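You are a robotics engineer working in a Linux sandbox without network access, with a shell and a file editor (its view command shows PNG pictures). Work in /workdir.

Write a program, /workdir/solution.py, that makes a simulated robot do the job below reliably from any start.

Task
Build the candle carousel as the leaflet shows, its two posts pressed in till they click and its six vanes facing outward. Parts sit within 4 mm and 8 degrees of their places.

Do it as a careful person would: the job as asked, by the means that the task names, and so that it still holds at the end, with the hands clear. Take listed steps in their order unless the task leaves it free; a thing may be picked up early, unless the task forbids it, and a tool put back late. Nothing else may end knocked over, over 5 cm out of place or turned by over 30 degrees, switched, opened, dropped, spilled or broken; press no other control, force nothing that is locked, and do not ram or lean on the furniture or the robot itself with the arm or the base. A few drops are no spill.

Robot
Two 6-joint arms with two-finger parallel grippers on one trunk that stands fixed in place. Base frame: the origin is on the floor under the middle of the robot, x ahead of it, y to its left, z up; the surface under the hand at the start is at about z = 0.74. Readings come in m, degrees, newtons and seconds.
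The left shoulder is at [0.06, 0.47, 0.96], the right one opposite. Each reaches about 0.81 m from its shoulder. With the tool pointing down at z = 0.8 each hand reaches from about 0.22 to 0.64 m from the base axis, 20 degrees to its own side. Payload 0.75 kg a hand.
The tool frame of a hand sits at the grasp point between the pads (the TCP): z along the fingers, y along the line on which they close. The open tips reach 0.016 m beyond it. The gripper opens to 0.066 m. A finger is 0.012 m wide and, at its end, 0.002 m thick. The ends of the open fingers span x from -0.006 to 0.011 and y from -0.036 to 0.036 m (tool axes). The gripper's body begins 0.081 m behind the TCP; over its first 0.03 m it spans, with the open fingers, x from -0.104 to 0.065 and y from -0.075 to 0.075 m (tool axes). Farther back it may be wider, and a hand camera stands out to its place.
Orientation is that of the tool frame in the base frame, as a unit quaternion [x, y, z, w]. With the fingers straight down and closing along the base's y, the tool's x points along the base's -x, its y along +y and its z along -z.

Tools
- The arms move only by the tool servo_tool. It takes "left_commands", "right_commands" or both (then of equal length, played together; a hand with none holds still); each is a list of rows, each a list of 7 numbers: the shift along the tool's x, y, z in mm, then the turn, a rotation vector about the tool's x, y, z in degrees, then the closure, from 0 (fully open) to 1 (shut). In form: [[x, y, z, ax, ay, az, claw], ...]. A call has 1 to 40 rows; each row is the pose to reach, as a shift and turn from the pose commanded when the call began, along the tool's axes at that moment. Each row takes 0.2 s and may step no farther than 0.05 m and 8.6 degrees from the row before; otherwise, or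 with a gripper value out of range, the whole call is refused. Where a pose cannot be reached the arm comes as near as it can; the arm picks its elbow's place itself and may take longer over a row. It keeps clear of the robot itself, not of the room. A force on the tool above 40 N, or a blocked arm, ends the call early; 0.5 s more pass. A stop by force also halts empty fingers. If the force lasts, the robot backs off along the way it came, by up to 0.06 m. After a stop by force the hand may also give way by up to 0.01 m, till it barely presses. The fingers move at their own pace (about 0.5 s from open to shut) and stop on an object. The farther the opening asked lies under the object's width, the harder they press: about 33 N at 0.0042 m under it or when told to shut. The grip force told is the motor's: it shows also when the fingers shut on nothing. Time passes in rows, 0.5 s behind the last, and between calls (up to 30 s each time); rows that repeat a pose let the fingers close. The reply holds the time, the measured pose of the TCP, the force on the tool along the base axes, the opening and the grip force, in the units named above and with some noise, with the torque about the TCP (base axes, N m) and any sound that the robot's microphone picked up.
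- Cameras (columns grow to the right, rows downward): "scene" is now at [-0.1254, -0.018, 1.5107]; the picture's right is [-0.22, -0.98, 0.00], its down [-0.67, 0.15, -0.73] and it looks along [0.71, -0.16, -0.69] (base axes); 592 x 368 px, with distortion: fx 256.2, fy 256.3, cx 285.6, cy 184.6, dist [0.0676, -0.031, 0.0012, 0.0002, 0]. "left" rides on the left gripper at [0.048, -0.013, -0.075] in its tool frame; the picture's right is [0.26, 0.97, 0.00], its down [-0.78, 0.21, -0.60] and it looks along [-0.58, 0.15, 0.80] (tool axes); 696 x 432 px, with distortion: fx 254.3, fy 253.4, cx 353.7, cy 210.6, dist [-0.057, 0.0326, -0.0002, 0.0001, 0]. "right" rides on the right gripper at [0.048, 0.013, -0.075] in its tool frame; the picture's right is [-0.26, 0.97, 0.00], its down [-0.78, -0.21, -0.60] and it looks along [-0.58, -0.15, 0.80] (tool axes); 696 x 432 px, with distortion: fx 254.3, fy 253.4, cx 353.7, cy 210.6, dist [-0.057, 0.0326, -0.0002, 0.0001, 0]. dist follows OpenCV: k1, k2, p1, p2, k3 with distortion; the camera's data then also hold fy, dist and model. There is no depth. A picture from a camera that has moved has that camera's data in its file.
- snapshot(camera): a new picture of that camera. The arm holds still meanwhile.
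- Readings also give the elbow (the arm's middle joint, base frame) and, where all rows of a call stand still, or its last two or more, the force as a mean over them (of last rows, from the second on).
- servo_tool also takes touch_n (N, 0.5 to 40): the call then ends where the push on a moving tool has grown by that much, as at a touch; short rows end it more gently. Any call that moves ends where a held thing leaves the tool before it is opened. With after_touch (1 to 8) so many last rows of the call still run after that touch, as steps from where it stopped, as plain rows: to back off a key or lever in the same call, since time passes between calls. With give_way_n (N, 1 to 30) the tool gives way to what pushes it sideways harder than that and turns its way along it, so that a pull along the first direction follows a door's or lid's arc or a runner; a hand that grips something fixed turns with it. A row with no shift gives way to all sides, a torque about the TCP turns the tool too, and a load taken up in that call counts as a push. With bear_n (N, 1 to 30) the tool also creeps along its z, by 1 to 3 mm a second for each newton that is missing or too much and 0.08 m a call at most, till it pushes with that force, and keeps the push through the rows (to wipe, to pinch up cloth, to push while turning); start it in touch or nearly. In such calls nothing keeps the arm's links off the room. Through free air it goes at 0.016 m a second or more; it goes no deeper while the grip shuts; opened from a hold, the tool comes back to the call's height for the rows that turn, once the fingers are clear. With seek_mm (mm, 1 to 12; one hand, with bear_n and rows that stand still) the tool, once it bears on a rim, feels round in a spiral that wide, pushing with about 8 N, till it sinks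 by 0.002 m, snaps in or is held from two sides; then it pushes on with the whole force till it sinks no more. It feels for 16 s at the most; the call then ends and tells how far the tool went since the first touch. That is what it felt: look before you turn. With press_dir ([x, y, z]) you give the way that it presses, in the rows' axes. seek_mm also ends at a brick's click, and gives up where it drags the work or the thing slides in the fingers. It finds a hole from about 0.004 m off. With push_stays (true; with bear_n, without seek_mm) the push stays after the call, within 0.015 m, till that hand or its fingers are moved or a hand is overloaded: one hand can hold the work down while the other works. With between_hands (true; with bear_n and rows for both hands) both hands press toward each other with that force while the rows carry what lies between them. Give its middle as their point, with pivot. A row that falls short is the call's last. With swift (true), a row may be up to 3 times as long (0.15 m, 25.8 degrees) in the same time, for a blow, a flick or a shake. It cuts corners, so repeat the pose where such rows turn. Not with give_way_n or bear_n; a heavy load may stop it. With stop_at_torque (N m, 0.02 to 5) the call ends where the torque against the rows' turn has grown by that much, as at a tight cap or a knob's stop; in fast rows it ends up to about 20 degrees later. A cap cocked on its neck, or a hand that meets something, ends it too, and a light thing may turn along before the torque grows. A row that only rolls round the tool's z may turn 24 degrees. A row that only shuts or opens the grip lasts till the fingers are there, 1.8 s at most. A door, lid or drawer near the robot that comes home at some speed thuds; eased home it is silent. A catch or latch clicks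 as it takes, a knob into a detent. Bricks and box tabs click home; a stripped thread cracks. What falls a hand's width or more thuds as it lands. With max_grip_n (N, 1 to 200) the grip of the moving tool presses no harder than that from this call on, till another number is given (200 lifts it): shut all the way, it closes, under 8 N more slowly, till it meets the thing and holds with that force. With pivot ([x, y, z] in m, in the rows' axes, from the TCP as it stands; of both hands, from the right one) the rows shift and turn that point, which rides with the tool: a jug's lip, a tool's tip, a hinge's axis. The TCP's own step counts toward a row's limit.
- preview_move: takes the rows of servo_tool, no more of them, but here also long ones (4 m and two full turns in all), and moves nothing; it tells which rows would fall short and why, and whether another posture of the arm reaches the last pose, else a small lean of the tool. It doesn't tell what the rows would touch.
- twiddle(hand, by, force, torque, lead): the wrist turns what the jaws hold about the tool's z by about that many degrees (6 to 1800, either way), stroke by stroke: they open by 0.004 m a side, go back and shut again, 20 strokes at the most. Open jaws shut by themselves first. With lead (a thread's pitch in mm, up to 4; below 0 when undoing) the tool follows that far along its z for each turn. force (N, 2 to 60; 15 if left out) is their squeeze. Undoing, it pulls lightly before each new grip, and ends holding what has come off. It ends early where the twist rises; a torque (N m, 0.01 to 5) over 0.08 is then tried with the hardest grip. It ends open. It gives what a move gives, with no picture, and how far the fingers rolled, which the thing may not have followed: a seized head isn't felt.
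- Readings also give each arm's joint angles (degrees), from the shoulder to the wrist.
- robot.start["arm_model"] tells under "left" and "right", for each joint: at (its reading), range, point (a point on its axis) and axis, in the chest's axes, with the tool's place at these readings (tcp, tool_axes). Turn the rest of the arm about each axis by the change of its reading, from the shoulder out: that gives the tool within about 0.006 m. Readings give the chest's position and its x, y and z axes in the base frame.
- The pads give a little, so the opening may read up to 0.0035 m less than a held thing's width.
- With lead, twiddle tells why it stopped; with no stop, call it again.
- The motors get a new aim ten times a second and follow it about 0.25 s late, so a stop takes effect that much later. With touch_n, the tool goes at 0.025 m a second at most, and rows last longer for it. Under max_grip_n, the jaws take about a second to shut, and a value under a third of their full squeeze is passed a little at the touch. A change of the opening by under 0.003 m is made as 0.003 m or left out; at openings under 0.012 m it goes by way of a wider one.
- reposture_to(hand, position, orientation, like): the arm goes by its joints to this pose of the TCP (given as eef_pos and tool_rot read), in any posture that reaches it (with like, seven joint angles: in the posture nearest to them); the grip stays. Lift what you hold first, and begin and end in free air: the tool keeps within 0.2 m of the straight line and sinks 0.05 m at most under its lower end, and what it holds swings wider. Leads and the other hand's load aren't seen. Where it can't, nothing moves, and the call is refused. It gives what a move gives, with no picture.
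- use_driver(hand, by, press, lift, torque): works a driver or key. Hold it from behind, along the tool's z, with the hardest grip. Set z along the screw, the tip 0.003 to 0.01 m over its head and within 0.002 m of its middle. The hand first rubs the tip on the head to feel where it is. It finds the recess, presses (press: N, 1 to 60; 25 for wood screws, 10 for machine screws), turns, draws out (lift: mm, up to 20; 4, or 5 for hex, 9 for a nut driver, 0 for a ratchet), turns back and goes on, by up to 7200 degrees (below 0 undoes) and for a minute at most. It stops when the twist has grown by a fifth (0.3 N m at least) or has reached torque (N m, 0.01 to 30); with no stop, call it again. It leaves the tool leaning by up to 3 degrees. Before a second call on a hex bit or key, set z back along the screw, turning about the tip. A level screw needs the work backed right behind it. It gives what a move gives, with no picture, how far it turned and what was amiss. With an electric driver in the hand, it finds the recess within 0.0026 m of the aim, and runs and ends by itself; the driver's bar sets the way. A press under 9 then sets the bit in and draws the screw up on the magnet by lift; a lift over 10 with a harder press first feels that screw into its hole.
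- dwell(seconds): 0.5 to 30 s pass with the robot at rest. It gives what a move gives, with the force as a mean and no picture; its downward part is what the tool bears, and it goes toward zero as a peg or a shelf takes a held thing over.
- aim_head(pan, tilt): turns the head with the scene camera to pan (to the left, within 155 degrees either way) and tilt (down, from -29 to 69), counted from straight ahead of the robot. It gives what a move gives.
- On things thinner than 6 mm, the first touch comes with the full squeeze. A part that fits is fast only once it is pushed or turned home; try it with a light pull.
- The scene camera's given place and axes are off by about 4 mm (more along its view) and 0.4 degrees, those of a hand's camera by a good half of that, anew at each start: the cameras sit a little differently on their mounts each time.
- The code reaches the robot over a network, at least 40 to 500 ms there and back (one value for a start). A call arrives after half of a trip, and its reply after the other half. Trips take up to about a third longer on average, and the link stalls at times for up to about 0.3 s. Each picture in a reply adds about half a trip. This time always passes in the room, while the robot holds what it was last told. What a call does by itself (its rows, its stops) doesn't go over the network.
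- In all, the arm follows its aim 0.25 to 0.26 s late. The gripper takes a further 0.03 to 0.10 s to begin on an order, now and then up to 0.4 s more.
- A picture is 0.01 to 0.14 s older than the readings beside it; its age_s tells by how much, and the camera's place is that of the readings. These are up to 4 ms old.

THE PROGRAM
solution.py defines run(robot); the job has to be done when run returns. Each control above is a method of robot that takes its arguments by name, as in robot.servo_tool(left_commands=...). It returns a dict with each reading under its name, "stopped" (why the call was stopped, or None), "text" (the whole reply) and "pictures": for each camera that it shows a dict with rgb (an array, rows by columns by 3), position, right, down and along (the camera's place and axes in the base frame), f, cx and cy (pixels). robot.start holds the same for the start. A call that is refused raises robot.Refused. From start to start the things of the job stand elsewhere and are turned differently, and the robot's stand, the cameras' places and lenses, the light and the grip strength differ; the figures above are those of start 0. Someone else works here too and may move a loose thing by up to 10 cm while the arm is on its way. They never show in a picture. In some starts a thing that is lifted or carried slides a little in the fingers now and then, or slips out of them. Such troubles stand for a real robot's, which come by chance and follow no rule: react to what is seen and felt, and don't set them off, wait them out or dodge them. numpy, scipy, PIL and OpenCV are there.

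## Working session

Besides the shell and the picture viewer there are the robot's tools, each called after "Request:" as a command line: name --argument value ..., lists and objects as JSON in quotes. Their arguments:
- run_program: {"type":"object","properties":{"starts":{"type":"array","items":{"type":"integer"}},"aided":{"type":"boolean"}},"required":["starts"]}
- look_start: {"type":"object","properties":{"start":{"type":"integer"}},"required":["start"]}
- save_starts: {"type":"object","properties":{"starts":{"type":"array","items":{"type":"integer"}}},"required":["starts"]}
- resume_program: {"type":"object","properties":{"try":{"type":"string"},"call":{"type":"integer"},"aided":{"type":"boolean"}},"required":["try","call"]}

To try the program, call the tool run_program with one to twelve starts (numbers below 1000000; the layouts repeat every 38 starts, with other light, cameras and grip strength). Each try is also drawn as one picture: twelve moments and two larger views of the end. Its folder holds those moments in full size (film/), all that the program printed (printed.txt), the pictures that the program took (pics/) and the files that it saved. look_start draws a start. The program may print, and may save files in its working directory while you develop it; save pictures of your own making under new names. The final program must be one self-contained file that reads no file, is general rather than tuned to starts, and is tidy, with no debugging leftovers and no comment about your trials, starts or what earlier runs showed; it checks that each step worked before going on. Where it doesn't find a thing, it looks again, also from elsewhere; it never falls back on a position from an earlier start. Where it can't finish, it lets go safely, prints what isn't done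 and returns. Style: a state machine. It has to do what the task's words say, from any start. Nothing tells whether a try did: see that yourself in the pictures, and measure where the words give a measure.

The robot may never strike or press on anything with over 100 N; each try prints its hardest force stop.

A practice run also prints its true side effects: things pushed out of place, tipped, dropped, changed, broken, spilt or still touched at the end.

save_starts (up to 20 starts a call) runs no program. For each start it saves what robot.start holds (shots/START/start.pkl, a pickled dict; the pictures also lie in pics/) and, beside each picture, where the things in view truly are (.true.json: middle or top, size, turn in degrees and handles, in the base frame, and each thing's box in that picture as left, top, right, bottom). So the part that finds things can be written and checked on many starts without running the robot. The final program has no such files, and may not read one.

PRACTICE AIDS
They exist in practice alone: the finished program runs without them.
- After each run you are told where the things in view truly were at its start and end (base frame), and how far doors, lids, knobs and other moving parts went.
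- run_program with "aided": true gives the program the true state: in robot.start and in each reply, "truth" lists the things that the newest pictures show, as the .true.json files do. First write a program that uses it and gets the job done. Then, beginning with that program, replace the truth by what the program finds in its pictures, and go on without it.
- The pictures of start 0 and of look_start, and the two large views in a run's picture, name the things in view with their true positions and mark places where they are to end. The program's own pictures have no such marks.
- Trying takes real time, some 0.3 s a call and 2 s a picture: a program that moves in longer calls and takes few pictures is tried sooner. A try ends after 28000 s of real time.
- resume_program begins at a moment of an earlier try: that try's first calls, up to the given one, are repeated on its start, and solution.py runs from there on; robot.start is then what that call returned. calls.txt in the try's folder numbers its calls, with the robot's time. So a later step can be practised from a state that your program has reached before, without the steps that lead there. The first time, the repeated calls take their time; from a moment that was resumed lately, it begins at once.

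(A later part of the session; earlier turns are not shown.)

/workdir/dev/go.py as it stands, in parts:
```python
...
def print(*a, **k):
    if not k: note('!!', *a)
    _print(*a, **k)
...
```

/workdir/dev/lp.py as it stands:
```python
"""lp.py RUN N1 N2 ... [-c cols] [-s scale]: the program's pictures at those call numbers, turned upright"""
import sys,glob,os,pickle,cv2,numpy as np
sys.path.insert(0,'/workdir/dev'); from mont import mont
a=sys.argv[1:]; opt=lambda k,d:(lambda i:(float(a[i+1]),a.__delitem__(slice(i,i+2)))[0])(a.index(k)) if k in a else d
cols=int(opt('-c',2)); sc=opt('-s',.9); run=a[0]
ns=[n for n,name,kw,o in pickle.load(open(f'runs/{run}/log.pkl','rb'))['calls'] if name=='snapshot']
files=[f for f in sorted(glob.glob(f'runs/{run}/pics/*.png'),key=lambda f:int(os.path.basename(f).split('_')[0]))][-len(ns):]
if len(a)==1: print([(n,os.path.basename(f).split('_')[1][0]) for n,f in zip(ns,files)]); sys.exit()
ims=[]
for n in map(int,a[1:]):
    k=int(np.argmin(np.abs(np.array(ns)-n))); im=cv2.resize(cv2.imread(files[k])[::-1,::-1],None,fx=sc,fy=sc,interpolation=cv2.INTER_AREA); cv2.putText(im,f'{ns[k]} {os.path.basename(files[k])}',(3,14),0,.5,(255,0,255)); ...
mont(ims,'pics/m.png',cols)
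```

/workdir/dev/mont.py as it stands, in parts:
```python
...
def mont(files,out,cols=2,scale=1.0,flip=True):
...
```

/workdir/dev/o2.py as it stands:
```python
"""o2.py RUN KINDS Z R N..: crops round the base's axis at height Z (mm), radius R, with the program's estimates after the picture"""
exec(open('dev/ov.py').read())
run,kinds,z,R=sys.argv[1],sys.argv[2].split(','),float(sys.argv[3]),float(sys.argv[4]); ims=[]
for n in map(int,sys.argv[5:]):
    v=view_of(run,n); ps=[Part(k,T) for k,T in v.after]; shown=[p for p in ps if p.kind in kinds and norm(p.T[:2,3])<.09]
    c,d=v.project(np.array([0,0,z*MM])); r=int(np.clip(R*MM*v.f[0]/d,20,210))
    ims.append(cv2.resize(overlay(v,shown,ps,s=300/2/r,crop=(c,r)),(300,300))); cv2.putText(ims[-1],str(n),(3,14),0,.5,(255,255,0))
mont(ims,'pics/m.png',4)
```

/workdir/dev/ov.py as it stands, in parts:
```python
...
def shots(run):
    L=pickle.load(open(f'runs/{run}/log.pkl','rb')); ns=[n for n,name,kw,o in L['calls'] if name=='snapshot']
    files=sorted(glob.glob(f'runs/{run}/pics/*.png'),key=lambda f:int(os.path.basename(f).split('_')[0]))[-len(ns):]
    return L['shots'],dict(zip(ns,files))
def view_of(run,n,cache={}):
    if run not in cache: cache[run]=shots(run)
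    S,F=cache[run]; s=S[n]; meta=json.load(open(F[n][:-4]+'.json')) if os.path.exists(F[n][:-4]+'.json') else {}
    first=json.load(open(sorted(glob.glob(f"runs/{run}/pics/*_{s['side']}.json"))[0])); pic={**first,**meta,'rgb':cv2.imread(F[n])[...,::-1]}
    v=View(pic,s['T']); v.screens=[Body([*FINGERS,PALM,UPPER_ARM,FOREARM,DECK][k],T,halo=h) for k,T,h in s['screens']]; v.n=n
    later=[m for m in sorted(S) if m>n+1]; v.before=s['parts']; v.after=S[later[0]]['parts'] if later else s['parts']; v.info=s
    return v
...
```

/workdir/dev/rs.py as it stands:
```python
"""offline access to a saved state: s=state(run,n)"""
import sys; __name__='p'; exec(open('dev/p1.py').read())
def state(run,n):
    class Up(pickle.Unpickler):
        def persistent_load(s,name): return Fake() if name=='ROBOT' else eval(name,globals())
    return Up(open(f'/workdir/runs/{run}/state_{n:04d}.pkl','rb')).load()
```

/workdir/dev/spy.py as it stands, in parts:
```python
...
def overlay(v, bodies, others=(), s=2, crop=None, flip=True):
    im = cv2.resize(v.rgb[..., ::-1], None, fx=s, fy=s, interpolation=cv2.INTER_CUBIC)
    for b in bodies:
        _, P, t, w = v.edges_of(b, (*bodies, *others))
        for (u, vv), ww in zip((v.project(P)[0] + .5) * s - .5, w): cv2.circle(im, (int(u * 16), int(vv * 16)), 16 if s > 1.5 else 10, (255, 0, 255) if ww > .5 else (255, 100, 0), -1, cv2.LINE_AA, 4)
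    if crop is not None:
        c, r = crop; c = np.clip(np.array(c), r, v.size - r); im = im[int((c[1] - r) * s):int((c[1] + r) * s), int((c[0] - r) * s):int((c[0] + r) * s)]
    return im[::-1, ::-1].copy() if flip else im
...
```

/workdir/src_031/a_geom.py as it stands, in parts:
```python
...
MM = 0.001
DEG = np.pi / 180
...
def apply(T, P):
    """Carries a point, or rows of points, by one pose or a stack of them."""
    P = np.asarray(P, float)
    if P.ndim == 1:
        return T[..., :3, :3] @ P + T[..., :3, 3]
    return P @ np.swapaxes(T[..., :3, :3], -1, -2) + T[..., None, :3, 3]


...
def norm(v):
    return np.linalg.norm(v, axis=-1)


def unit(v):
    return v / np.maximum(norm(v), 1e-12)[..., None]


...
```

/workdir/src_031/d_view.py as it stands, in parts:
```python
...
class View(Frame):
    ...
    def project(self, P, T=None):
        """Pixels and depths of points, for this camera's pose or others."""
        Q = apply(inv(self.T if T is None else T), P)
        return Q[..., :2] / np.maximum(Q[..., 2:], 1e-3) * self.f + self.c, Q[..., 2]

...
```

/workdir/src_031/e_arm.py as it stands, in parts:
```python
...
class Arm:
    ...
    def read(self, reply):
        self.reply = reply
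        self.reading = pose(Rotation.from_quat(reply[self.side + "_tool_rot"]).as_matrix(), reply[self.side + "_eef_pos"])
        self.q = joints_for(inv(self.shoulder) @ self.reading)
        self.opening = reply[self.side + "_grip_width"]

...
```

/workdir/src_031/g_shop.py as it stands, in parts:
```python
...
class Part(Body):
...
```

```bash
cd /workdir; python dev/nv.py 031_start95 0 2200 | grep -n 'bridge' | cut -c1-60 | head; python dev/nv.py 031_start78 0 2200 | grep 'fetch bridge' -A4 | cut -c1-2600 | head -6
```

```text
3:#4 take_stock: | admit post 0.7 [99.7 320.3 4.2] [0 0 1] |
20:#663 fetch: |fetch bridge right 1.3 [110 -225.2 12.1][0 1
21:!! build_in: a bridge does not find its way in
23:!! build_in: a bridge does not find its way in
25:!! build_in: a bridge does not find its way in
27:!! build_in: a bridge does not find its way in
29:!! build_in: a bridge does not find its way in
31:!! build_in: a bridge does not find its way in
#582 fetch: |fetch bridge right 2.2 [109.9 -225.2 12.1][0 1.4 3][0 0.7 -0.7] closed 23mm h0.82 | above [-2.1 [-0.1 0.1 -0.4 -0.3 -0.1 0.2][0.3 -1 -1.8][0.1 -0.5 88.5] p[0.5 0.2 8]^ p[0.2 1.9 -2.3] coax[2.1 2.3 -2.5] | above [3.2 [0 0 0 -0.1 0 0.2][0.5 -0.8 -1.7][-0.9 -2.1 88.2] p[-0.1 0.5 6.4]^ p[1.1 1.3 1.5] | above [3.1 [0 0 -0.1 -0.1 0 0.1][0.4 -0.9 -1.7][-1 -2.6 87.8] p[0.3 -0.3 4.2]^ p[-0.3 0.8 1.7] | above [-2.3 [0 -0.1 0.1 0 0 0.1][0.3 -0.9 -1.8][-0.6 -2.8 88.2] p[1.4 0.4 6.4]^ p[-2.9 -1.2 3]^ p[-0.8 0.6 1.7] | above [-1.9 [-0.1 0.1 0.1 0.1 -0.1 -0.4][0.4 -1 -1.9][-0.7 -2.8 88.2] p[1.4 0.5 6.7]^ p[0.7 0.7 6.1]^ p[1.7 0.7 2] | above [0.7 [0.1 -0.1 -0.1 -0.1 0 0.2][0.3 -1.1 -1.8][-0.5 -1.9 88.1] p[-0.3 -0.7 6.7]^ p[1.8 1.8 2] | above [1.9 [0.1 -0.1 -0.1 0.1 0 -0.1][0.4 -1 -1.7][-0.7 -2.6 87.8] p[0.3 0.7 6.1]^ p[0.9 1.1 1.8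] | above [2 [-0.1 0.1 0 -0.1 0 -0.1][0.3 -1.2 -1.9][-1 -2.1 90.6] p[1 -0.1 7.2]^ p[1.1 0.5 2] | above [1.2 [-0.1 0.1 0.1 0.1 0 -0.2][0.3 -1.1 -1.9][-0.8 -2.4 89.8] p[1.4 -0.1 5.9]^ p[-0.2 -0.4 5.6]^ p[1.7 0.8 1.9] | above [2.9 [0 -0.1 0 0 0 0][0.4 -1.1 -1.8][-0.9 -2.6 87.6] p[-0.2 -0.7 4.1]^ p[0.9 -0.9 2.1] | above [1.6 [0 -0.1 0 0.1 0 0][0.4 -1.1 -1.9][-0.9 -0.5 88.1] p[-1.3 -0.2 3.1]^ p[-1.5 -0.1 5.5]^ p[0 1.6 3.5] | above [0.6 [0 -0.2 0.1 0 0 0.1][0.3 -0.9 -1.9][-1.3 -1.5 88.2] p[-0.1 -0.4 7.1]^ p[0.8 1.2 1.9]
!! build_in: a bridge does not find its way in
#720 mend: h0.81 | above [-0.2 [0 0.2 0 -0.1 0 0][0.3 -0.8 -1.8][-1 -1.7 88.2] p[1.1 -0.6 3.5]^ p[-0.3 -1.5 2.4]^ p[-0.2 1.5 2.1] | above [2.2 [0.1 -0.2 0 0.1 0 0.1][0.4 -0.7 -1.8][-1.3 -2.2 88.1] p[0.5 -0.7 6.1]^ p[2.1 1.5 2.2] | above [3.7 [-0.1 0.2 0 -0.1 0 -0.1][0.4 -0.8 -1.8][-1.8 -2.4 88.5] p[0.8 -0.3 2.6]^ p[0.7 0.1 2.6] | above [-0.8 [0 0 0.1 0.2 0 -0.2][0.3 -0.9 -1.9][-1.5 -2.8 88.4] p[0.6 0.2 7.8]^ p[-0.2 1.2 2.4] | above [0.8 [-0.1 0.1 0.1 0.2 0 -0.4][0.3 -1 -1.9][-1.6 -3.1 88.4] p[-0.1 -1.1 5.3]^ p[1.2 1.4 2.5] | above [2.4 [0.1 -0.1 -0.1 0 0 0.2][0.4 -0.9 -1.7][-1.6 -2.4 88.1] p[-1.5 -1.5 4.3]^ p[-0.7 -0.6 3.2]^ p[0.4 1.3 2.6] | above [-0.3 [0 0.1 0.1 0.2 0 -0.2][0.3 -0.9 -1.8][-1.4 -2.9 88] p[0.3 -0.6 6.1]^ p[0.6 1.7 2.4] | above [1 [0 -0.1 0 0 -0.1 0][0.4 -0.9 -1.9][-1.3 -2.7 88.7] p[0.2 -0.9 5.3]^ p[0.8 1.6 2.3] | above [3.1 [0 0.1 -0.1 -0.2 0 0.1][0.4 -0.9 -1.9][-1.8 -3.1 87.8] p[-0.2 -0.3 7.2]^ p[0.8 1.2 2.7] | above [0.3 [0 -0.1 0 0 0 0.1][0.4 -1 -1.9][-1.4 -1.7 87.7] p[1 -0.3 7.6]^ p[1.4 1.9 2.2] | above [-0.3 [-0.3 -0.1 0.3 -0.1 0.1 0.2][0.3 -0.9 -1.9][-1.4 -2.5 87.8] p[0 0.1 7.5]^ p[0 1.6 2.2] | above [0.6 [0.1 0 -0.2 -0.2 0 0.2][0.3 -0.9 -1.9][-1.6 -3 87.8] p[-2.2 0.8 2.8]^ p[0.1 -1.4 5.8]^ p[2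 1.1 2.7]
!! build_in: a bridge does not find its way in
#841 mend: h0.83 h0.82 closed 23mm h0.80 | above [-3.9 [-0.6 -0.1 0.2 0.2 0.1 0][0.6 -0.7 -1.8][-0.3 -0.4 89.4] p[-0.7 -0.3 5.8]^ p[0 -0.8 -1.9] coax[-0.1 1.2 -8.4] | above [-0.8 [-0.6 0 0.5 0 -0.1 -0.1][0.7 -0.9 -1.7][-0.2 -0.1 -107.1][0 0.2 -31.6] p[0 0.4 4.2]^ p[0.3 -0.7 6.6] | above [-0.1 [-0.1 -0.1 0 -0.1 0 -0.1][0.7 -1 -1.6][-0.2 0.1 -107.1][0 0.2 -31.5] p[-0.8 -0.6 -3.7] push[-0.4 -0.2 0.9][0.8 -0.1 0.3] | rests[0.2 -1.4 122.9] m 0.8 191  b[0.5 -1.2 -1.6] | seat[-0.1 -0.2 -0.1 0.1 0.8 0.3]
```

```bash
cd /workdir; export OMP_NUM_THREADS=1; python dev/lp.py 031_start78 | tr -d ' ' | grep -o "(6[3-9][0-9],'.')" | tr '\n' ' ' | cut -c1-500
```

```text
(632,'l') (633,'r') (644,'l') (645,'r') (655,'l') (656,'r') (663,'l') (664,'r') (673,'l') (674,'r') (681,'l') (682,'r') (693,'l') (694,'r') 
```

```bash
cd /workdir; export OMP_NUM_THREADS=1; python dev/o2.py 031_start78 bridge,rotor 160 30 644 645 655 656 673 674 693 694
```

```text
(no output)
```

View /workdir/pics/m.png

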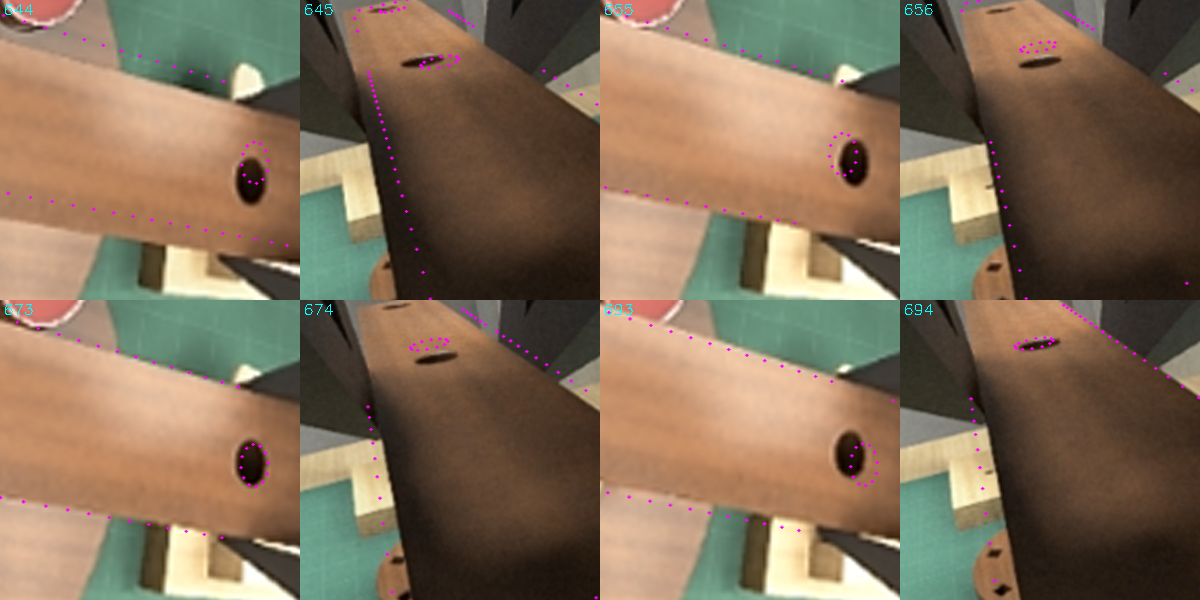

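```bash
cd /workdir; export OMP_NUM_THREADS=1; cat > dev/eyes.py <<'EOF'
"""eyes.py PREFIX: for each bridge/hub insertion, where the cameras were (seen from the spindle's top) and how many pecks it took"""
exec(open('dev/ov.py').read().split("if sys.argv[0]")[0])
import re
for d in sorted(glob.glob(f'runs/{sys.argv[1]}*')):
    run=d[5:]; S=shots(run)[0]; kind=None; n0=0; st=None; pk=0; bad=''; lv=[]
    for l in open(d+'/notes.txt'):
        if l.startswith('fetch'): kind=l.split()[1]
        if l.startswith('  peck 0 -3.5'): pk+=1; lv.append(float(l.split('[')[1].split(']')[0].split()[2]))
        if l.startswith('!!'): bad='FAIL'
        m=re.match(r'== (\w+) n=(\d+)',l)
        if m:
            n=int(m[2])
            if st=='build_in' and kind in('bridge','hub'):
                ks=[k for k in sorted(S) if n0<k<=n][:2]; out=[]
                for k in ks:
                    T=[T for kk,T in S[k]['parts'] if kk=='rotor'][0]; r=S[k]['T'][:3,3]-apply(T,Z*.159)
                    out.append('%s az%4.0f el%3.0f d%3.0f'%(S[k]['side'][0],np.arctan2(r[1],r[0])/DEG,np.arcsin(unit(r)[2])/DEG,norm(r)/MM))
                print(run[9:],kind,ks,*out,'tries',pk,bad,'level %.1f'%np.median(lv or [0]))
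            st=m[1]; n0=n; pk=0; bad=''; lv=[]
EOF
python dev/eyes.py 031 2>&1 | cut -c1-150
```

```text
102 bridge [684, 685] l az  87 el  7 d261 r az-105 el 65 d117 tries 13  level 0.8
102 hub [822, 823] l az 157 el -1 d259 r az 171 el 80 d134 tries 7 FAIL level 1.1
102 hub [894, 895] l az  96 el 32 d165 r az-127 el 80 d136 tries 7 FAIL level 1.0
102 hub [986, 987] l az 126 el 27 d165 r az -25 el 79 d136 tries 7 FAIL level 0.1
102 hub [1093, 1094] l az  72 el  3 d200 r az 173 el 48 d123 tries 7 FAIL level 1.3
102 hub [1167, 1168] l az  94 el 31 d164 r az-127 el 46 d122 tries 7  level 1.0
107 bridge [667, 668] l az  89 el 23 d198 r az-104 el 56 d112 tries 3  level -4.7
107 hub [719, 720] r az -54 el 30 d158 l az 129 el 54 d127 tries 1  level -5.5
50 bridge [598, 599] l az  93 el 51 d199 r az -96 el 25 d110 tries 12 FAIL level 1.4
50 bridge [738, 739] l az  93 el 51 d203 r az -97 el 25 d111 tries 2 FAIL level 1.4
50 bridge [794, 795] r az-112 el 46 d195 l az  96 el 21 d132 tries 4  level -1.1
50 hub [860, 861] r az -76 el 33 d165 l az 131 el 56 d128 tries 7 FAIL level 1.3
50 hub [946, 947] r az-104 el 42 d206 l az 121 el 39 d119 tries 7 FAIL level 1.5
50 hub [1034, 1035] r az-115 el 40 d165 l az  89 el 38 d118 tries 1  level -2.2
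67 bridge [649, 650] l az 112 el 52 d187 r az -97 el 21 d130 tries 4 FAIL level 0.9
67 bridge [701, 702] l az  91 el 52 d190 r az -96 el 21 d128 tries 13 FAIL level 1.4
67 bridge [881, 882] r az -88 el 15 d197 l az  81 el 63 d122 tries 13 FAIL level -0.4
67 bridge [1023, 1024] r az -89 el 31 d192 l az  82 el 64 d122 tries 16 FAIL level 0.8
67 bridge [1169, 1170] r az-109 el 30 d195 l az  82 el 67 d120 tries 12 FAIL level 0.8
67 bridge [1315, 1316] l az  87 el 21 d252 r az -75 el 62 d114 tries 3  level -3.5
67 hub [1370, 1371] r az -75 el 44 d200 l az 147 el 49 d116 tries 1  level -2.6
76 bridge [649, 650] l az  88 el 22 d257 r az-102 el 53 d111 tries 3  level -6.9
76 hub [697, 698] l az 115 el 54 d204 r az -84 el 40 d115 tries 3  level 1.0
78 bridge [601, 602] l az  93 el 51 d195 r az -99 el 27 d103 tries 12 FAIL level 1.9
78 bridge [733, 734] l az  94 el 51 d194 r az -99 el 26 d102 tries 12 FAIL level 2.4
78 bridge [872, 873] r az -88 el 15 d191 l az  67 el 75 d122 tries 3  level -1.9
78 hub [923, 924] r az -74 el 33 d159 l az 128 el 54 d128 tries 1  level -3.9
81 bridge [686, 687] l az  92 el 51 d185 r az -95 el 30 d105 tries 12 FAIL level 0.5
81 bridge [818, 819] l az  93 el 52 d192 r az -92 el 30 d106 tries 12 FAIL level 0.6
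81 bridge [968, 969] r az -79 el 24 d249 l az  71 el 75 d120 tries 4  level -1.1
81 hub [1034, 1035] r az -77 el 31 d157 l az 114 el 49 d123 tries 2  level -0.1
93 bridge [634, 635] l az  91 el 37 d196 r az -99 el 39 d112 tries 12  level 0.6
93 hub [775, 776] r az -72 el 59 d202 l az 128 el 31 d113 tries 7 FAIL level 1.5
93 hub [865, 866] r az -54 el 32 d161 l az 158 el 30 d112 tries 7 FAIL level 0.5
93 hub [957, 958] r az -95 el 55 d203 l az 100 el 31 d112 tries 7 FAIL level 0.7
93 hub [1052, 1053] l az 165 el 26 d160 r az -88 el 17 d127 tries 7 FAIL level 1.4
93 hub [1149, 1150] r az -74 el 32 d162 l az  83 el 74 d134 tries 1  level -5.4
95 bridge [679, 680] l az  87 el 36 d254 r az-103 el 42 d116 tries 12 FAIL level 0.5
95 bridge [814, 815] l az  90 el 36 d199 r az-102 el 40 d113 tries 12 FAIL level 0.6
95 bridge [941, 942] l az  90 el 36 d197 r az-102 el 39 d114 tries 12 FAIL level 0.5
95 bridge [1092, 1093] r az -89 el 32 d253 l az  80 el 52 d128 tries 12 FAIL level -0.1
95 bridge [1242, 1243] l az  77 el 25 d256 r az  -5 el 81 d121 tries 13 FAIL level 0.5
95 bridge [1386, 1387] l az  88 el 22 d199 r az -55 el 79 d120 tries 13 FAIL level 0.4
95 bridge [1521, 1522] r az -92 el 58 d196 l az  93 el 22 d131 tries 13  level 0.6
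95 hub [1683, 1684] r az -74 el 45 d205 l az 156 el 47 d122 tries 1  level -4.5
```

```bash
cd /workdir; cat > dev/lean.py <<'EOF'
import glob,re,sys
for d in sorted(glob.glob(f'/workdir/runs/{sys.argv[1]}*')):
    kind=None; st=None; L=[]; bad=''
    for l in open(d+'/notes.txt'):
        if l.startswith('fetch'): kind=l.split()[1]
        if l.startswith('  above') and kind in('bridge','hub'):
            g=re.findall(r'\[([^\]]*)\]',l)
            if len(g)==4: L.append('%.1f,%.1f'%tuple(map(float,g[3].split()[:2])))
        if l.startswith('!!'): bad='FAIL'
        m=re.match(r'== (\w+) n=(\d+)',l)
        if m:
            if st=='build_in' and kind in('bridge','hub'): print(d.split('start')[1],kind,bad,' '.join(L if len(L)<8 else L[:4]+['..']+L[-3:]))
            st=m[1]; L=[]; bad=''
EOF
python dev/lean.py 031 | cut -c1-130; sed -n 120,219p src/d_view.py
```

```text
102 bridge  1.9,-3.0 2.5,-2.6
102 hub FAIL 2.5,-2.8 2.6,-2.7 3.1,-1.6 3.1,-1.5 3.1,-1.6 3.2,-1.5 3.3,-1.6
102 hub FAIL 2.8,-1.8 4.0,-1.6 4.0,-1.4 3.7,-1.6 4.0,-1.6 3.8,-1.6 3.5,-2.2
102 hub FAIL 3.4,-2.3 3.8,-1.9 3.8,-1.9 3.8,-2.0 3.8,-1.9 3.8,-2.0 3.7,-1.9
102 hub FAIL 3.7,0.5 2.0,0.1 1.9,-0.2 1.9,-0.4 2.0,-0.2 2.1,-0.3 1.9,-0.2
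102 hub  2.2,-2.4 2.9,-1.1 2.6,0.3 1.8,-0.1 1.8,-0.1 0.2,-1.8 0.1,-0.1
107 bridge  -2.2,-0.3
107 hub  0.1,-0.0
50 bridge FAIL -3.0,-4.0 -2.9,-3.4 -2.7,-3.0 -2.8,-3.4 .. -2.5,-3.5 -2.7,-3.5 -2.9,-3.3
50 bridge FAIL -3.0,-3.2
50 bridge  -1.5,-0.5
50 hub FAIL -0.5,0.9 -1.9,-4.0 -2.9,-4.4 -3.0,-4.9 -2.9,-5.1 -2.7,-5.2 -2.8,-5.2
50 hub FAIL -1.8,-4.8 -1.9,-4.8 -1.9,-4.6 -1.9,-4.3 -1.8,-4.8 -1.8,-4.9 -1.8,-4.5
50 hub  -0.6,0.4
67 bridge FAIL -2.2,0.3
67 bridge FAIL -3.3,0.6
67 bridge FAIL -4.5,-0.6
67 bridge FAIL -1.8,-0.3 -1.0,-0.2 -0.6,1.3 -0.4,0.5
67 bridge FAIL 0.8,-1.1 1.2,-1.4 1.3,-1.1 1.6,-1.2 .. 1.6,-1.2 1.5,-1.1 1.7,-1.0
67 bridge  0.4,-3.8
67 hub  0.4,0.5
76 bridge  0.1,-0.1
76 hub  0.9,-0.1 1.0,0.0 0.5,-0.3
78 bridge FAIL 0.1,-0.5 -0.9,-2.1 -1.0,-2.6 -0.6,-2.8 .. -0.9,-2.6 -0.9,-0.5 -1.3,-1.5
78 bridge FAIL -1.0,-1.7 -1.3,-2.2 -1.8,-2.4 -1.5,-2.8 .. -1.4,-1.7 -1.4,-2.5 -1.6,-3.0
78 bridge  -0.3,-0.4
78 hub  0.3,-0.2
81 bridge FAIL -0.1,2.2 0.5,1.6 0.3,1.4 0.5,1.2 .. -0.1,-0.2 0.3,-0.3 0.3,-0.4
81 bridge FAIL 0.0,-0.3 -0.1,0.1 -0.1,0.2 -0.1,0.1 .. 0.4,0.1 0.9,-0.1 0.8,-0.2
81 bridge  2.0,3.1
81 hub  1.5,4.1 0.4,1.0
93 bridge  -1.0,-0.5 -1.2,0.1 -1.0,0.2 -0.5,-0.1 .. 0.3,1.9 0.6,0.9 0.1,2.7
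93 hub FAIL -1.0,1.4 -1.3,1.9 -2.5,2.1 -3.3,1.4 -3.5,1.0 -4.2,0.9 -4.3,1.2
93 hub FAIL -0.6,-0.4 -0.1,-0.7 0.2,-0.6 0.4,-0.7 0.4,-1.3 0.5,-0.9 0.9,-0.9
93 hub FAIL 0.0,0.6 -0.1,1.6 0.0,1.9 -0.3,2.1 -0.2,2.3 -0.4,2.4 -0.5,2.4
93 hub FAIL 0.4,2.1 0.1,2.4 0.1,1.9 -0.0,2.4 0.1,2.9 -0.1,2.7 0.2,2.7
93 hub  0.2,0.1
95 bridge FAIL -0.1,-0.4 -0.4,-3.7 -0.5,-3.8 -0.3,-3.8 .. -0.5,-3.6 -0.6,-3.8 -0.5,-3.7
95 bridge FAIL -0.2,-1.6 -0.3,-1.3 -0.3,-1.4 -0.0,-1.4 .. -0.2,-1.4 -0.1,-1.3 -0.1,-1.3
95 bridge FAIL -0.1,-1.5 0.0,-1.3 -0.3,-1.2 -0.1,-1.0 .. -0.3,-1.4 -0.3,-1.3 -0.1,-1.3
95 bridge FAIL 0.3,-0.5 0.2,-0.1 0.0,1.7 0.2,1.8 .. 0.6,2.8 0.6,2.5 0.6,1.1
95 bridge FAIL 0.3,0.2
95 bridge FAIL 0.3,0.3
95 bridge  0.1,0.3
95 hub  0.5,0.1
        """Which points neither the robot nor the other bodies hide."""
        clear = np.ones(len(P), bool)
        for other in (*self.screens, *others):
            back = inv(other.T)
            clear[clear] = ~other.shape.hides(apply(back, P[clear]), apply(back, self.T[:3, 3]), other.halo)
        return clear

    def covered(self, bodies, grow=0):
        """The pixels that bodies cover."""
        mask = np.zeros(self.free.shape, np.uint8)
        for body in bodies:
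            for hull, _ in body.shape.hulls:
                Q = apply(inv(self.T) @ body.T, hull.points)
                front, behind = Q[Q[:, 2] > 0.005], Q[Q[:, 2] <= 0.005]
                if len(front):
                    cut = front[:, None] + (behind - front[:, None]) * ((front[:, None, 2:] - 0.005)
                                                                        / (front[:, None, 2:] - behind[:, 2:]))
                    Q = np.vstack([front, cut.reshape(-1, 3)])
                    cv2.fillConvexPoly(mask, cv2.convexHull((Q[:, :2] / Q[:, 2:] * self.f + self.c).astype(np.int32)), 1)
        return cv2.dilate(mask, np.ones((2 * grow + 1,) * 2)) > 0

    def find_edges(self, uv, normal, reach):
        """For each pixel, how far along its normal the likeliest edge lies, and how sure that is."""
        n = int(reach) + 2
        steps = np.arange(-n, n + 1, dtype=float)
        line = uv[:, None] + normal[:, None] * steps[:, None]
        side = (normal[:, ::-1] * [1, -1])[:, None]
        profile = sum(cv2.remap(self.soft, (line + k * side).astype(np.float32), None, cv2.INTER_LINEAR, None,
                                cv2.BORDER_REPLICATE) for k in (-1.5, 0, 1.5)) / 3
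        slope = np.sqrt(np.mean((profile[:, 2:] - profile[:, :-2]) ** 2, 2)) / 2
        before, size, after = slope[:, :-2], slope[:, 1:-1], slope[:, 2:]
        place = steps[2:-2] + np.clip(0.5 * (after - before) / np.maximum(2 * size - before - after, 1e-6), -1, 1)
        sure = size ** 2 / (size ** 2 + 0.1 ** 2) * (size >= before) * (size > after)
        sure = sure * self.at(self.free, line[:, 2:-2], False)
        best = np.argmax(sure * size ** 0.3 * np.exp(-0.5 * (place / (0.6 * reach)) ** 2), 1)
        rows = np.arange(len(uv))
        return place[rows, best], sure[rows, best]

    def pull(self, P, normal):
        """How many pixels along its normal each point moves per metre of shift."""
        Q = apply(inv(self.T), P)
        g = normal * self.f / Q[:, 2:]
        return np.c_[g, -np.sum(g * Q[:, :2], 1) / Q[:, 2]] @ self.T[:3, :3].T


def fit(views, bodies, others=(), reaches=(6, 4, 3, 2, 2), riders=(), noise=2.0):
    """Moves the free views and bodies till the edges of the bodies, and of what rides on them, lie on the pictures'."""
    free = [frame for frame in (*views, *bodies) if frame.hold is not None]
    slot = {id(frame): slice(6 * i, 6 * i + 6) for i, frame in enumerate(free)}
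    for reach in reaches:
        matches = []
        for rider in riders:
            rider.T = rider.parent.T @ rider.local
        for view, shown in itertools.product(views, (*bodies, *riders)):
            body = shown.parent if shown in riders else shown
            if view.hold is not None or body.hold is not None:
                _, P, tangent, weight = view.edges_of(shown, (*bodies, *others))
                if len(P):
                    uv, normal = view.normals(P, tangent)[:2]
                    offset, sure = view.find_edges(uv, normal, reach)
                    matches.append((view, body, apply(inv(body.T), P), normal, np.sum(uv * normal, 1) + offset,
                                    weight * sure))
        for _ in range(3):
            H, g = np.zeros((6 * len(free),) * 2), np.zeros(6 * len(free))
            for frame in free:
                s = slot[id(frame)]
                H[s, s] = frame.hold.T @ frame.hold
                g[s] = H[s, s] @ gap(frame.prior, frame.T)
            for view, body, local, normal, goal, weight in matches:
                P = apply(body.T, local)
                miss = goal - np.sum(view.project(P)[0] * normal, 1)
                w = weight / (1 + (miss / (0.3 * reach)) ** 2) / noise ** 2
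                pull = view.pull(P, normal)
                parts = [(slot[id(frame)], sign * np.c_[pull, np.cross(P - frame.T[:3, 3], pull)])
                         for frame, sign in ((view, -1), (body, 1)) if frame.hold is not None]
                for s, J in parts:
                    g[s] += J.T @ (w * miss)
                    for s2, J2 in parts:
                        H[s, s2] += (J.T * w) @ J2
            step = np.linalg.solve(H, g)
            for frame in free:
                frame.T = nudged(frame.T, step[slot[id(frame)]])
    spread = np.linalg.inv(H)
    for frame in free:
        frame.spread = spread[slot[id(frame)], slot[id(frame)]]


def agreement(views, body, others=()):
    """The share of a body's visible edge points that lie on edges of the pictures, and their number."""
    hits = count = 0.0
    for view in views:
        _, P, tangent, weight = view.edges_of(body, others)
        if len(P):
            uv, normal, depth, _ = view.normals(P, tangent)
            offset, sure = view.find_edges(uv, normal, 2)
            hits += np.sum(weight * sure * (np.abs(offset) < 1 + 0.2 * MM * view.f[0] / depth))
            count += weight.sum()
    return hits / max(count, 1), count
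```

```bash
cd /workdir; export OMP_NUM_THREADS=1; cat > /tmp/t4.py <<'EOF'
exec(open('/workdir/dev/ov.py').read().split("if sys.argv[0]")[0])
ims=[]
for run,n in (('031_start50',905),('031_start93',835),('031_start78',660)):
    S=shots(run)[0]; ks=[k for k in sorted(S) if k>=n]; k=[k for k in ks if k+1 in S][0]
    for k in (k,k+1):
        v=view_of(run,k); ps=[Part(kk,T) for kk,T in v.before]; shown=[p for p in ps if p.kind in('rotor','tree') and norm(p.T[:2,3])<.09]
        r=[p for p in ps if p.kind=='rotor'][0]; print(run,k,(r.T[:3,3]/MM).round(1),(r.T[:2,2]/DEG).round(1),[(p.T[:3,3]/MM).round(1) for p in ps if p.kind=='bridge'])
        c,d=v.project(np.array([0,0,.09])); rr=int(np.clip(.1*v.f[0]/d,20,210))
        ims.append(cv2.resize(overlay(v,shown,ps,s=450/2/rr,crop=(c,rr)),(450,450))); cv2.putText(ims[-1],f'{run[9:]} {k}',(3,14),0,.5,(255,255,0))
mont(ims[::2]+ims[1::2],'pics/m.png',3)
EOF
python /tmp/t4.py
```

```text
031_start50 912 [ 1.1 -0.5  3.9] [-2.8 -5.1] [array([  0.8,   0.5, 123. ])]
031_start50 913 [ 1.1 -0.5  3.9] [-2.8 -5.1] [array([  0.8,   0.5, 123. ])]
031_start93 835 [ 3.4 -0.2  3.7] [-3.5  1. ] [array([  3. ,   1. , 123.3])]
031_start93 836 [ 3.4 -0.2  3.7] [-3.5  1. ] [array([  3. ,   1. , 123.3])]
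031_start78 663 [ 0.5 -1.4  3.3] [-0.5 -1.9] [array([  0.6,  -5.3, 173. ])]
031_start78 664 [ 0.5 -1.4  3.3] [-0.5 -1.9] [array([  0.4,  -5. , 173. ])]
```

View /workdir/pics/m.png

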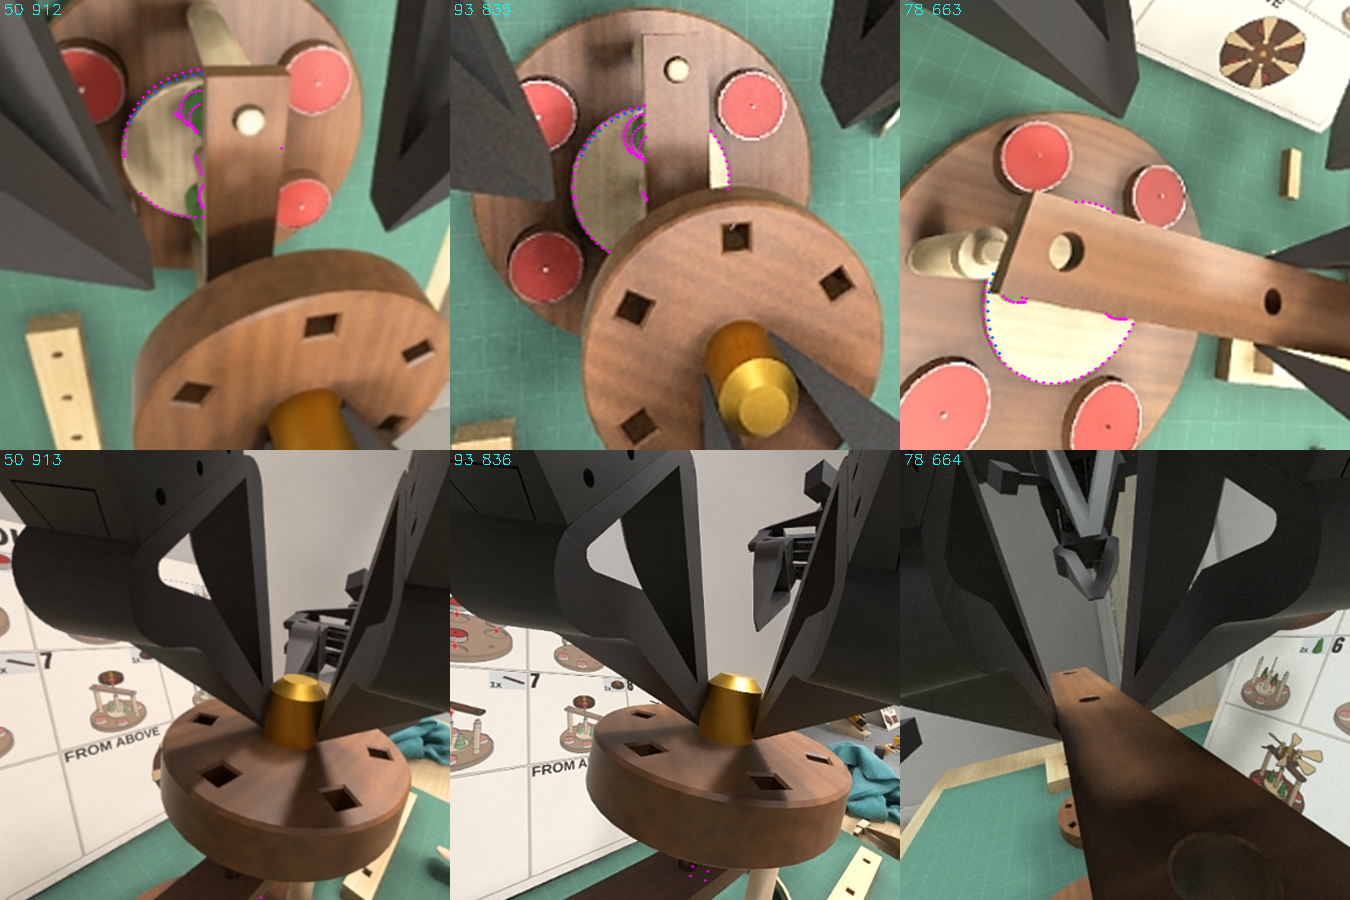

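```bash
cd /workdir; python dev/nv.py 031_start67 640 1020 | sed 's/| above \[[^ ]* \[[^]]*\]/| A/g' | cut -c1-1500 | head -8; echo; python dev/nv.py 031_start95 1230 1380 | sed 's/| above \[[^ ]* \[[^]]*\]/| A/g' | cut -c1-1500 | head -4
```

```text
 | A[2.9 -5 1.5][-2.2 0.3 -89.1] p[-0.7 0.4 4]^ p[-0.7 2.1 -2.2] coax[-0.7 3.6 -6.6] | A[2.9 -5 1.6][0.6 -0.5 -28.6][-0.1 -0.3 1.3] p[-0.8 0 3.3]^ p[3.1 1.8 7] | A[2.8 -5 1.6][0.3 -0.1 -28.7][0.1 -0.2 1.3] p[2.8 1.6 1.8] | A[3.7 -4.9 1.8][0.2 -0.1 -28.4][0.2 0.1 1.6] p[0 -0.8 0.1] | A[3.8 -6.8 1.3][0.9 -1 -28.9][0.2 0.1 1.1]
!! build_in: something is in the right hand's way
#690 mend: h0.45 | A[3.6 -6.9 1.3][-3.3 0.6 -85] p[0.2 -1.3 4]^ p[1.6 2.4 10.9]^ p[-0.9 -0.1 -8.3] | A[3.9 -6.9 1.6][0.1 -1.4 -28.7][0.2 -0.1 1.3] p[-0.9 2.4 7.2]^ p[-0.6 0 5.7]^ p[0.4 0.6 1.1] | A[4.7 -6.7 1.2][0.3 -1.3 -29.1][0.2 -0.2 1] p[2.3 -0.3 8.2]^ p[2 -0.8 7.8]^ p[-0.3 1.9 1.9] | A[5 -6.7 1.4][0.5 -0.8 -28.9][0.2 -0.3 1.1] p[0.9 1.4 8.4]^ p[0.6 -0.2 3.4]^ p[-2 -0.3 1.4] | A[5.2 -6.8 1.4][0.4 -1.3 -28.9][0.2 -0.4 1.1] p[-1.1 -2 4.1]^ p[-1.8 -0.7 5.7]^ p[-1.4 1.1 1.4] | A[5 -6.7 1.3][0.7 -1.4 -28.9][0.2 -0.4 1.1] p[0.9 0.1 7.3]^ p[-0.2 2 3.5] | A[5.3 -6.7 1.4][0.2 -0.9 -28.9][0.1 -0.5 1.1] p[2 0.7 9.9]^ p[-1.1 -0.4 4]^ p[0.1 1.4 1.8] | A[5.5 -6.8 1.3][0.8 -0.6 -29][0.1 -0.6 1] p[1.4 0.6 8.7]^ p[0.8 0.1 4.9]^ p[0.1 0.4 0.8] | A[5.5 -6.6 1.3][0.6 -1.3 -29][0.1 -0.5 1] p[1.3 0.1 10.1]^ p[0.7 0.8 7.1]^ p[3 1.8 0.6] | A[5.7 -6.7 1.5][0.3 -1.3 -28.8][0.1 -0.6 1.2] p[2.7 -0.5 5.1]^ p[4 -0.1 6.5]^ p[2.1 2 0.6] | A[5.8 -6.7 1.3][0.3 -1.1 -28.9][0.2 -0.6 1] p[0.2 1.4 4.7]^ p[-0.8 -1.1 4]^ p[-1.7 1.4 1.6] | A[5.9 -6.8 1.2][0.6 -1.1 -29.1][0.2 -0.5 1] p[-0.4 -1 5.9]^ p[0.8 1.1 1.6] | A[5.9 -6.8 1.3][-0.1 -0.6 -29][0.2 -0.5 1] p[-3.7 0.2 7.2]^ p[-3.6 0.2 4.7]^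 p[-7.1 1.4 1.5]
!! build_in: a bridge does not find its way in
#850 mend: h0.80 h0.74 closed 23mm h0.77 | A[6 -6.8 1.4][-4.5 -0.6 -65.5] p[0 -0.7 1.1]^ p[0.5 1.4 -2.7] | A[6.7 -6.8 1.3][1.6 -0.7 -28.9][0.2 -0.3 1] p[-0.2 -0.2 4.4]^ p[-0.1 -0.8 -0.5] | A[8.6 -6.8 1.2][1.6 -0.7 -29.1][0.2 -0.4 1] p[1.6 -1 9.3]^ p[1.7 -0.7 6.6]^ p[0.5 -0.4 -0.7] | A[8.9 -6.8 1.2][1.6 -0.7 -29.1][0.2 -0.3 1] p[1.8 -0.2 5.8]^ p[2.2 0.3 8.2]^ p[2.1 -1 0] | A[9.1 -6.7 1.2][1.6 -0.7 -29.1][0.2 -0.3 0.9] p[2.6 0.3 10.5]^ p[0.5 0 6.8]^ p[0.1 -0.4 -0.7] | A[9.2 -6.7 1.2][1.6 -0.7 -29.1][0.2 -0.3 1] p[0.2 -1.2 7.5]^ p[-0.7 -2.1 7.7]^ p[1.8 -1.1 0.2] | A[9.3 -6.7 1.2][1.6 -0.7 -29][0.2 -0.3 1] p[-0.8 2.3 7.4]^ p[-0.8 -0.3 5.6]^ p[-0.7 -1.3 -0.5] | A[9.4 -6.8 1.3][1.6 -0.7 -29][0.2 -0.3 1] p[-0.5 -1.1 7.4]^ p[0.1 -0.9 7.2]^ p[-0.5 -0.6 -0.4] | A[9.5 -6.7 1.3][1.7 -0.7 -29][0.2 -0.2 1] p[-1.3 0.2 7.1]^ p[0 -0.3 6.8]^ p[-0.5 0.1 -2.2] coax[-0.9 1.6 1.3] | A[9.5 -6.7 1.1][1.7 -0.7 -29.1][0.1 -0.2 0.9] p[-0.1 0.6 0.9] | A[10.1 -7.3 1.2][1.7 -0.7 -29.1][0 -1.1 1] p[0.8 0.2 0.9] | A[10.4 -8 1.6][1.7 -0.7 -28.6][0.2 -0.3 1.3] p[0.6 -0.6 0.9] | A[11.1 -9.5 2.1][1.7 -0.7 -28.2][0.2 -0.3 1.8] p[1.1 0.5 1.8]
!! build_in: a bridge does not find its way in
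#1011 mend: h0.73 | A[11.8 -10.5 2.7][-1.8 -0.3 -69.2] p[1.1 1.3 4]^ p[1.5 0.4 5.4]^ p[-0.2 -1.7 2.5] | A[11.7 -10.5 2.7][-1 -0.2 -69.9] p[0.5 0.5 7.9]^ p[0.7 -1.9 2.3] | A[11.6 -10.6 2.6][-0.6 1.3 -117.3] p[1 -1.5 9.2]^ p[0.1 -0.7 5.5]^ p[1.1 -1.2 0.8] | A[11.7 -10.5 2.7][-0.4 0.5 -117.6] p[3.2 1.5 7.1]^ p[-1 -1 5]^ p[0.5 0.9 -3.5] | A[11.9 -10.6 2.6][1.7 -0.7 -27.7][0.2 -0.2 2.4] p[0.2 -2.2 6.2]^ p[-0.1 -0.8 5.5]^ p[-0.2 1.4 6.3] | A[11.8 -10.6 2.7][-0.2 -0.5 -27.5][0.1 -0.2 2.5] p[0 0.8 3.7]^ p[-0.9 1.7 5.6] | A[11.8 -10.7 2.6][-1.7 -0.6 -27.7][0 -0.7 2.4] p[1.9 0.3 0.5] | A[12.1 -11.5 3][-2.8 -0.9 -27.3][-0.1 -1.4 2.8] p[0.4 1.6 0.8] | A[12 -12 2.9][-2.1 -0.7 -27.4][-0.1 -1.4 2.6] p[1 -1 3] | A[12.2 -11.9 2.8][-1.7 -0.3 -27.5][-0.1 -1.9 2.6] p[1.3 2.1 4.5]^ p[0.4 0 5.3]^ p[-0.1 0.1 -0.7] | A[12.1 -12 2.8][-1.8 -0.3 -27.5][-0.2 -2.1 2.5] p[-0.9 -5.8 8.2]^ p[0 -3.2 8.6]^ p[0.4 -3.3 6.1] | A[12 -11.9 2.9][-1.8 -0.3 -27.4][-0.3 -2.1 2.6] p[-0.1 0.8 1]^ p[1.2 0.1 -0.2] | A[12.2 -12 2.8][-1.4 -0.2 -27.5][-0.3 -2.1 2.5] p[-0.2 0.1 7.6]^ p[0.6 -0.4 -0.3] | A[12.2 -12 2.8][-1.1 0.1 -27.5][-0.3 -2.2 2.5] p[0.7 -1.1 6.8]^ p[0.5 0.7 4.6]^ p[2.7 -2 1.1] | A[12.2 -12 2.8][-0.6 0.4 -27.5][-0.3 -2.1 2.5] p[0.4 0 8.1]^ p[0 -1.8 0] | A[12.1 -12.1 2.9][-0.7 0.5 -27.3][-0.3 -2.1 2.7] p[0.1 0.3 7.6]^ p[-0.6 -1.6 0.3]
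!! build_in: a bridge does not find its way in

 | A[0.1 -1.8 -1.2][0.3 0.2 -91.6] p[0 0.7 3.7]^ p[0.1 -1 -6.1] | A[0 -1.8 -1.5][-0.2 -0.1 -31.3][-0.2 0.2 43.5] p[-0.2 -0.1 4.1]^ p[-0.2 3.9 1.3] | A[0.2 -1.6 -1.3][0 0 -31.1][-0.1 0.2 43.7] p[0.8 0.6 5.4]^ p[-3.3 0.1 -0.6] | A[0.2 -1.6 -1.5][0 0.2 -31.3][-0.2 0.6 43.5] p[-0.8 0.1 4.5]^ p[0.3 1.3 -0.4] | A[0.2 -1.4 -1.3][0 0.3 -31.2][-0.1 0.6 43.7] p[1.4 -0.5 6.4]^ p[1.3 0.6 7.9]^ p[0.9 0.7 7.2] | A[0.2 -1.6 -1.3][0.1 0.1 -31.1][0.1 0.5 43.7] p[0.8 0.6 5.4]^ p[0.8 -0.5 1] | A[0 -1.6 -1.2][0.1 0.1 -31][0.3 0.1 43.8] p[-0.3 0.9 8.4]^ p[0.5 -0.8 -0.2] | A[0 -1.7 -1.1][0.1 0.3 -31][0.5 0.1 43.8] p[0.3 -0.7 6.6]^ p[2.1 0.7 1] | A[0.1 -1.4 -1.2][0.2 0.3 -31][0.5 0.1 43.8] p[1.7 1.2 7.7]^ p[1.2 -0.3 4.6]^ p[-2 0.7 0.5] | A[0 -1.5 -1.2][0.2 0.4 -31.1][0.5 0.1 43.8] p[0.9 -0.3 9.3]^ p[0.2 0.6 0.2] | A[0 -1.4 -1.1][0.1 0.2 -30.9][0.6 0.2 43.9] p[1.2 1.9 8.3]^ p[-1 0.1 3.6]^ p[-0.1 -0.1 5.4] | A[-0.1 -1.7 -1.2][0.1 0.2 -31][0.5 0 43.8] p[-0.4 0.2 1.1] | A[0.6 -1.2 -0.9][0 0.3 -30.7][0.6 -0.1 44.1] p[-1.9 -0.1 9.7]^ p[-1.5 0.8 5]^ p[0.8 1.8 0.2]
!! build_in: a bridge does not find its way in
#1373 mend: h0.75 | A[1 -0.6 -0.9][0.3 0.3 -91.1] p[-0.6 -0.4 5.5]^ p[1.2 2.2 -4.1] | A[1.2 -0.6 -0.9][0 -0.1 -30.7][0.6 -0.1 44.1] p[0.5 1 4.9]^ p[0.4 -1.2 4.8] | A[1.2 -0.6 -0.9][0 0 -30.7][0.6 -0.1 44.1] p[0.7 0.3 -0.1] | A[1.1 -0.6 -1][0.1 0 -30.8][0.6 -0.1 44] p[0.2 -0.5 0.4] | A[1.3 -0.5 -0.9][0.1 -0.1 -30.8][0.3 -0.1 44.1] p[2.1 0.2 1.8] | A[1.6 0.2 -1.4][0.1 -0.2 -31.2][0.3 -0.1 43.7] p[1.3 -0.3 2.4] | A[1.7 0.7 -1.6][0.1 -0.2 -31.5][0.3 -0.1 43.4] p[1.8 0.2 10.5]^ p[-0.4 -0.7 6.2]^ p[-0.2 -1.4 6.3] | A[1.7 0.7 -1.5][-0.1 -0.2 -31.3][1.3 -0.1 43.5] p[1 -0.4 3.8] | A[1.6 1.1 -1.6][-0.1 -0.2 -31.4][1.3 -0.1 43.5] p[-0.7 0.3 5]^ p[0.8 0.5 -0.3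] | A[1.6 1.2 -1.6][-0.1 -0.2 -31.5][1.4 -0.1 43.4] p[-0.8 0.6 6.1]^ p[-0.9 -0.2 -0.3] | A[1.7 1.1 -1.5][-0.1 -0.1 -31.3][1 -0.1 43.5] p[-0.4 -0.8 8.2]^ p[-0.7 -0.2 -2.2] coax[-2.5 -0.9 1.7] | A[1.7 1.2 -1.5][0 -0.1 -31.3][1.8 -0.3 43.5] p[1.3 -0.3 0.2] | A[1.5 1.4 -1.4][0 0.1 -31.2][1.8 -0.3 43.6] p[0.7 0.7 0.8]
!! build_in: a bridge does not find its way in
```

```bash
cd /workdir; export OMP_NUM_THREADS=1; cat > /tmp/t4.py <<'EOF'
exec(open('/workdir/dev/ov.py').read().split("if sys.argv[0]")[0])
ims=[]
for run,n in (('031_start95',1300),('031_start67',930)):
    S=shots(run)[0]; ks=[k for k in sorted(S) if k>=n]; k=[k for k in ks if k+1 in S][0]
    for k in (k,k+1):
        v=view_of(run,k); ps=[Part(kk,T) for kk,T in v.before]; shown=[p for p in ps if p.kind in('post',)]
        print(run,k,[(p.kind,(p.T[:3,3]/MM).round(1),(p.T[:2,2]/DEG).round(1)) for p in ps if p.kind in('bridge','post')])
        ims.append(overlay(v,shown,ps,s=1.0)); cv2.putText(ims[-1],f'{run[9:]} {k}',(3,14),0,.5,(255,255,0))
mont(ims,'pics/m.png',2)
EOF
python /tmp/t4.py | cut -c1-260
```

```text
031_start95 1301 [('post', array([ 1.7, 70.1,  6.3]), array([0. , 0.1])), ('post', array([ -1.6, -73.5,   5.7]), array([0.1, 0.4])), ('bridge', array([  1.8,  -1.4, 137.9]), array([-0.6, -4. ]))]
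031_start95 1302 [('post', array([ 1.7, 70.1,  6.3]), array([0. , 0.1])), ('post', array([ -1.6, -73.5,   5.7]), array([0.1, 0.4])), ('bridge', array([  1.3,  -1.3, 138.3]), array([-0.5, -4. ]))]
031_start67 932 [('post', array([ 7.8, 65.5,  5.6]), array([ 1.6, -0.7])), ('post', array([ 10.2, -78.6,   6.2]), array([ 0.2, -0.3])), ('bridge', array([ 11.1,  -8.3, 147.7]), array([-0.5, -3.9]))]
031_start67 933 [('post', array([ 7.8, 65.5,  5.6]), array([ 1.6, -0.7])), ('post', array([ 10.2, -78.6,   6.2]), array([ 0.2, -0.3])), ('bridge', array([ 10.8,  -8.6, 147.6]), array([-0.4, -3.8]))]
```

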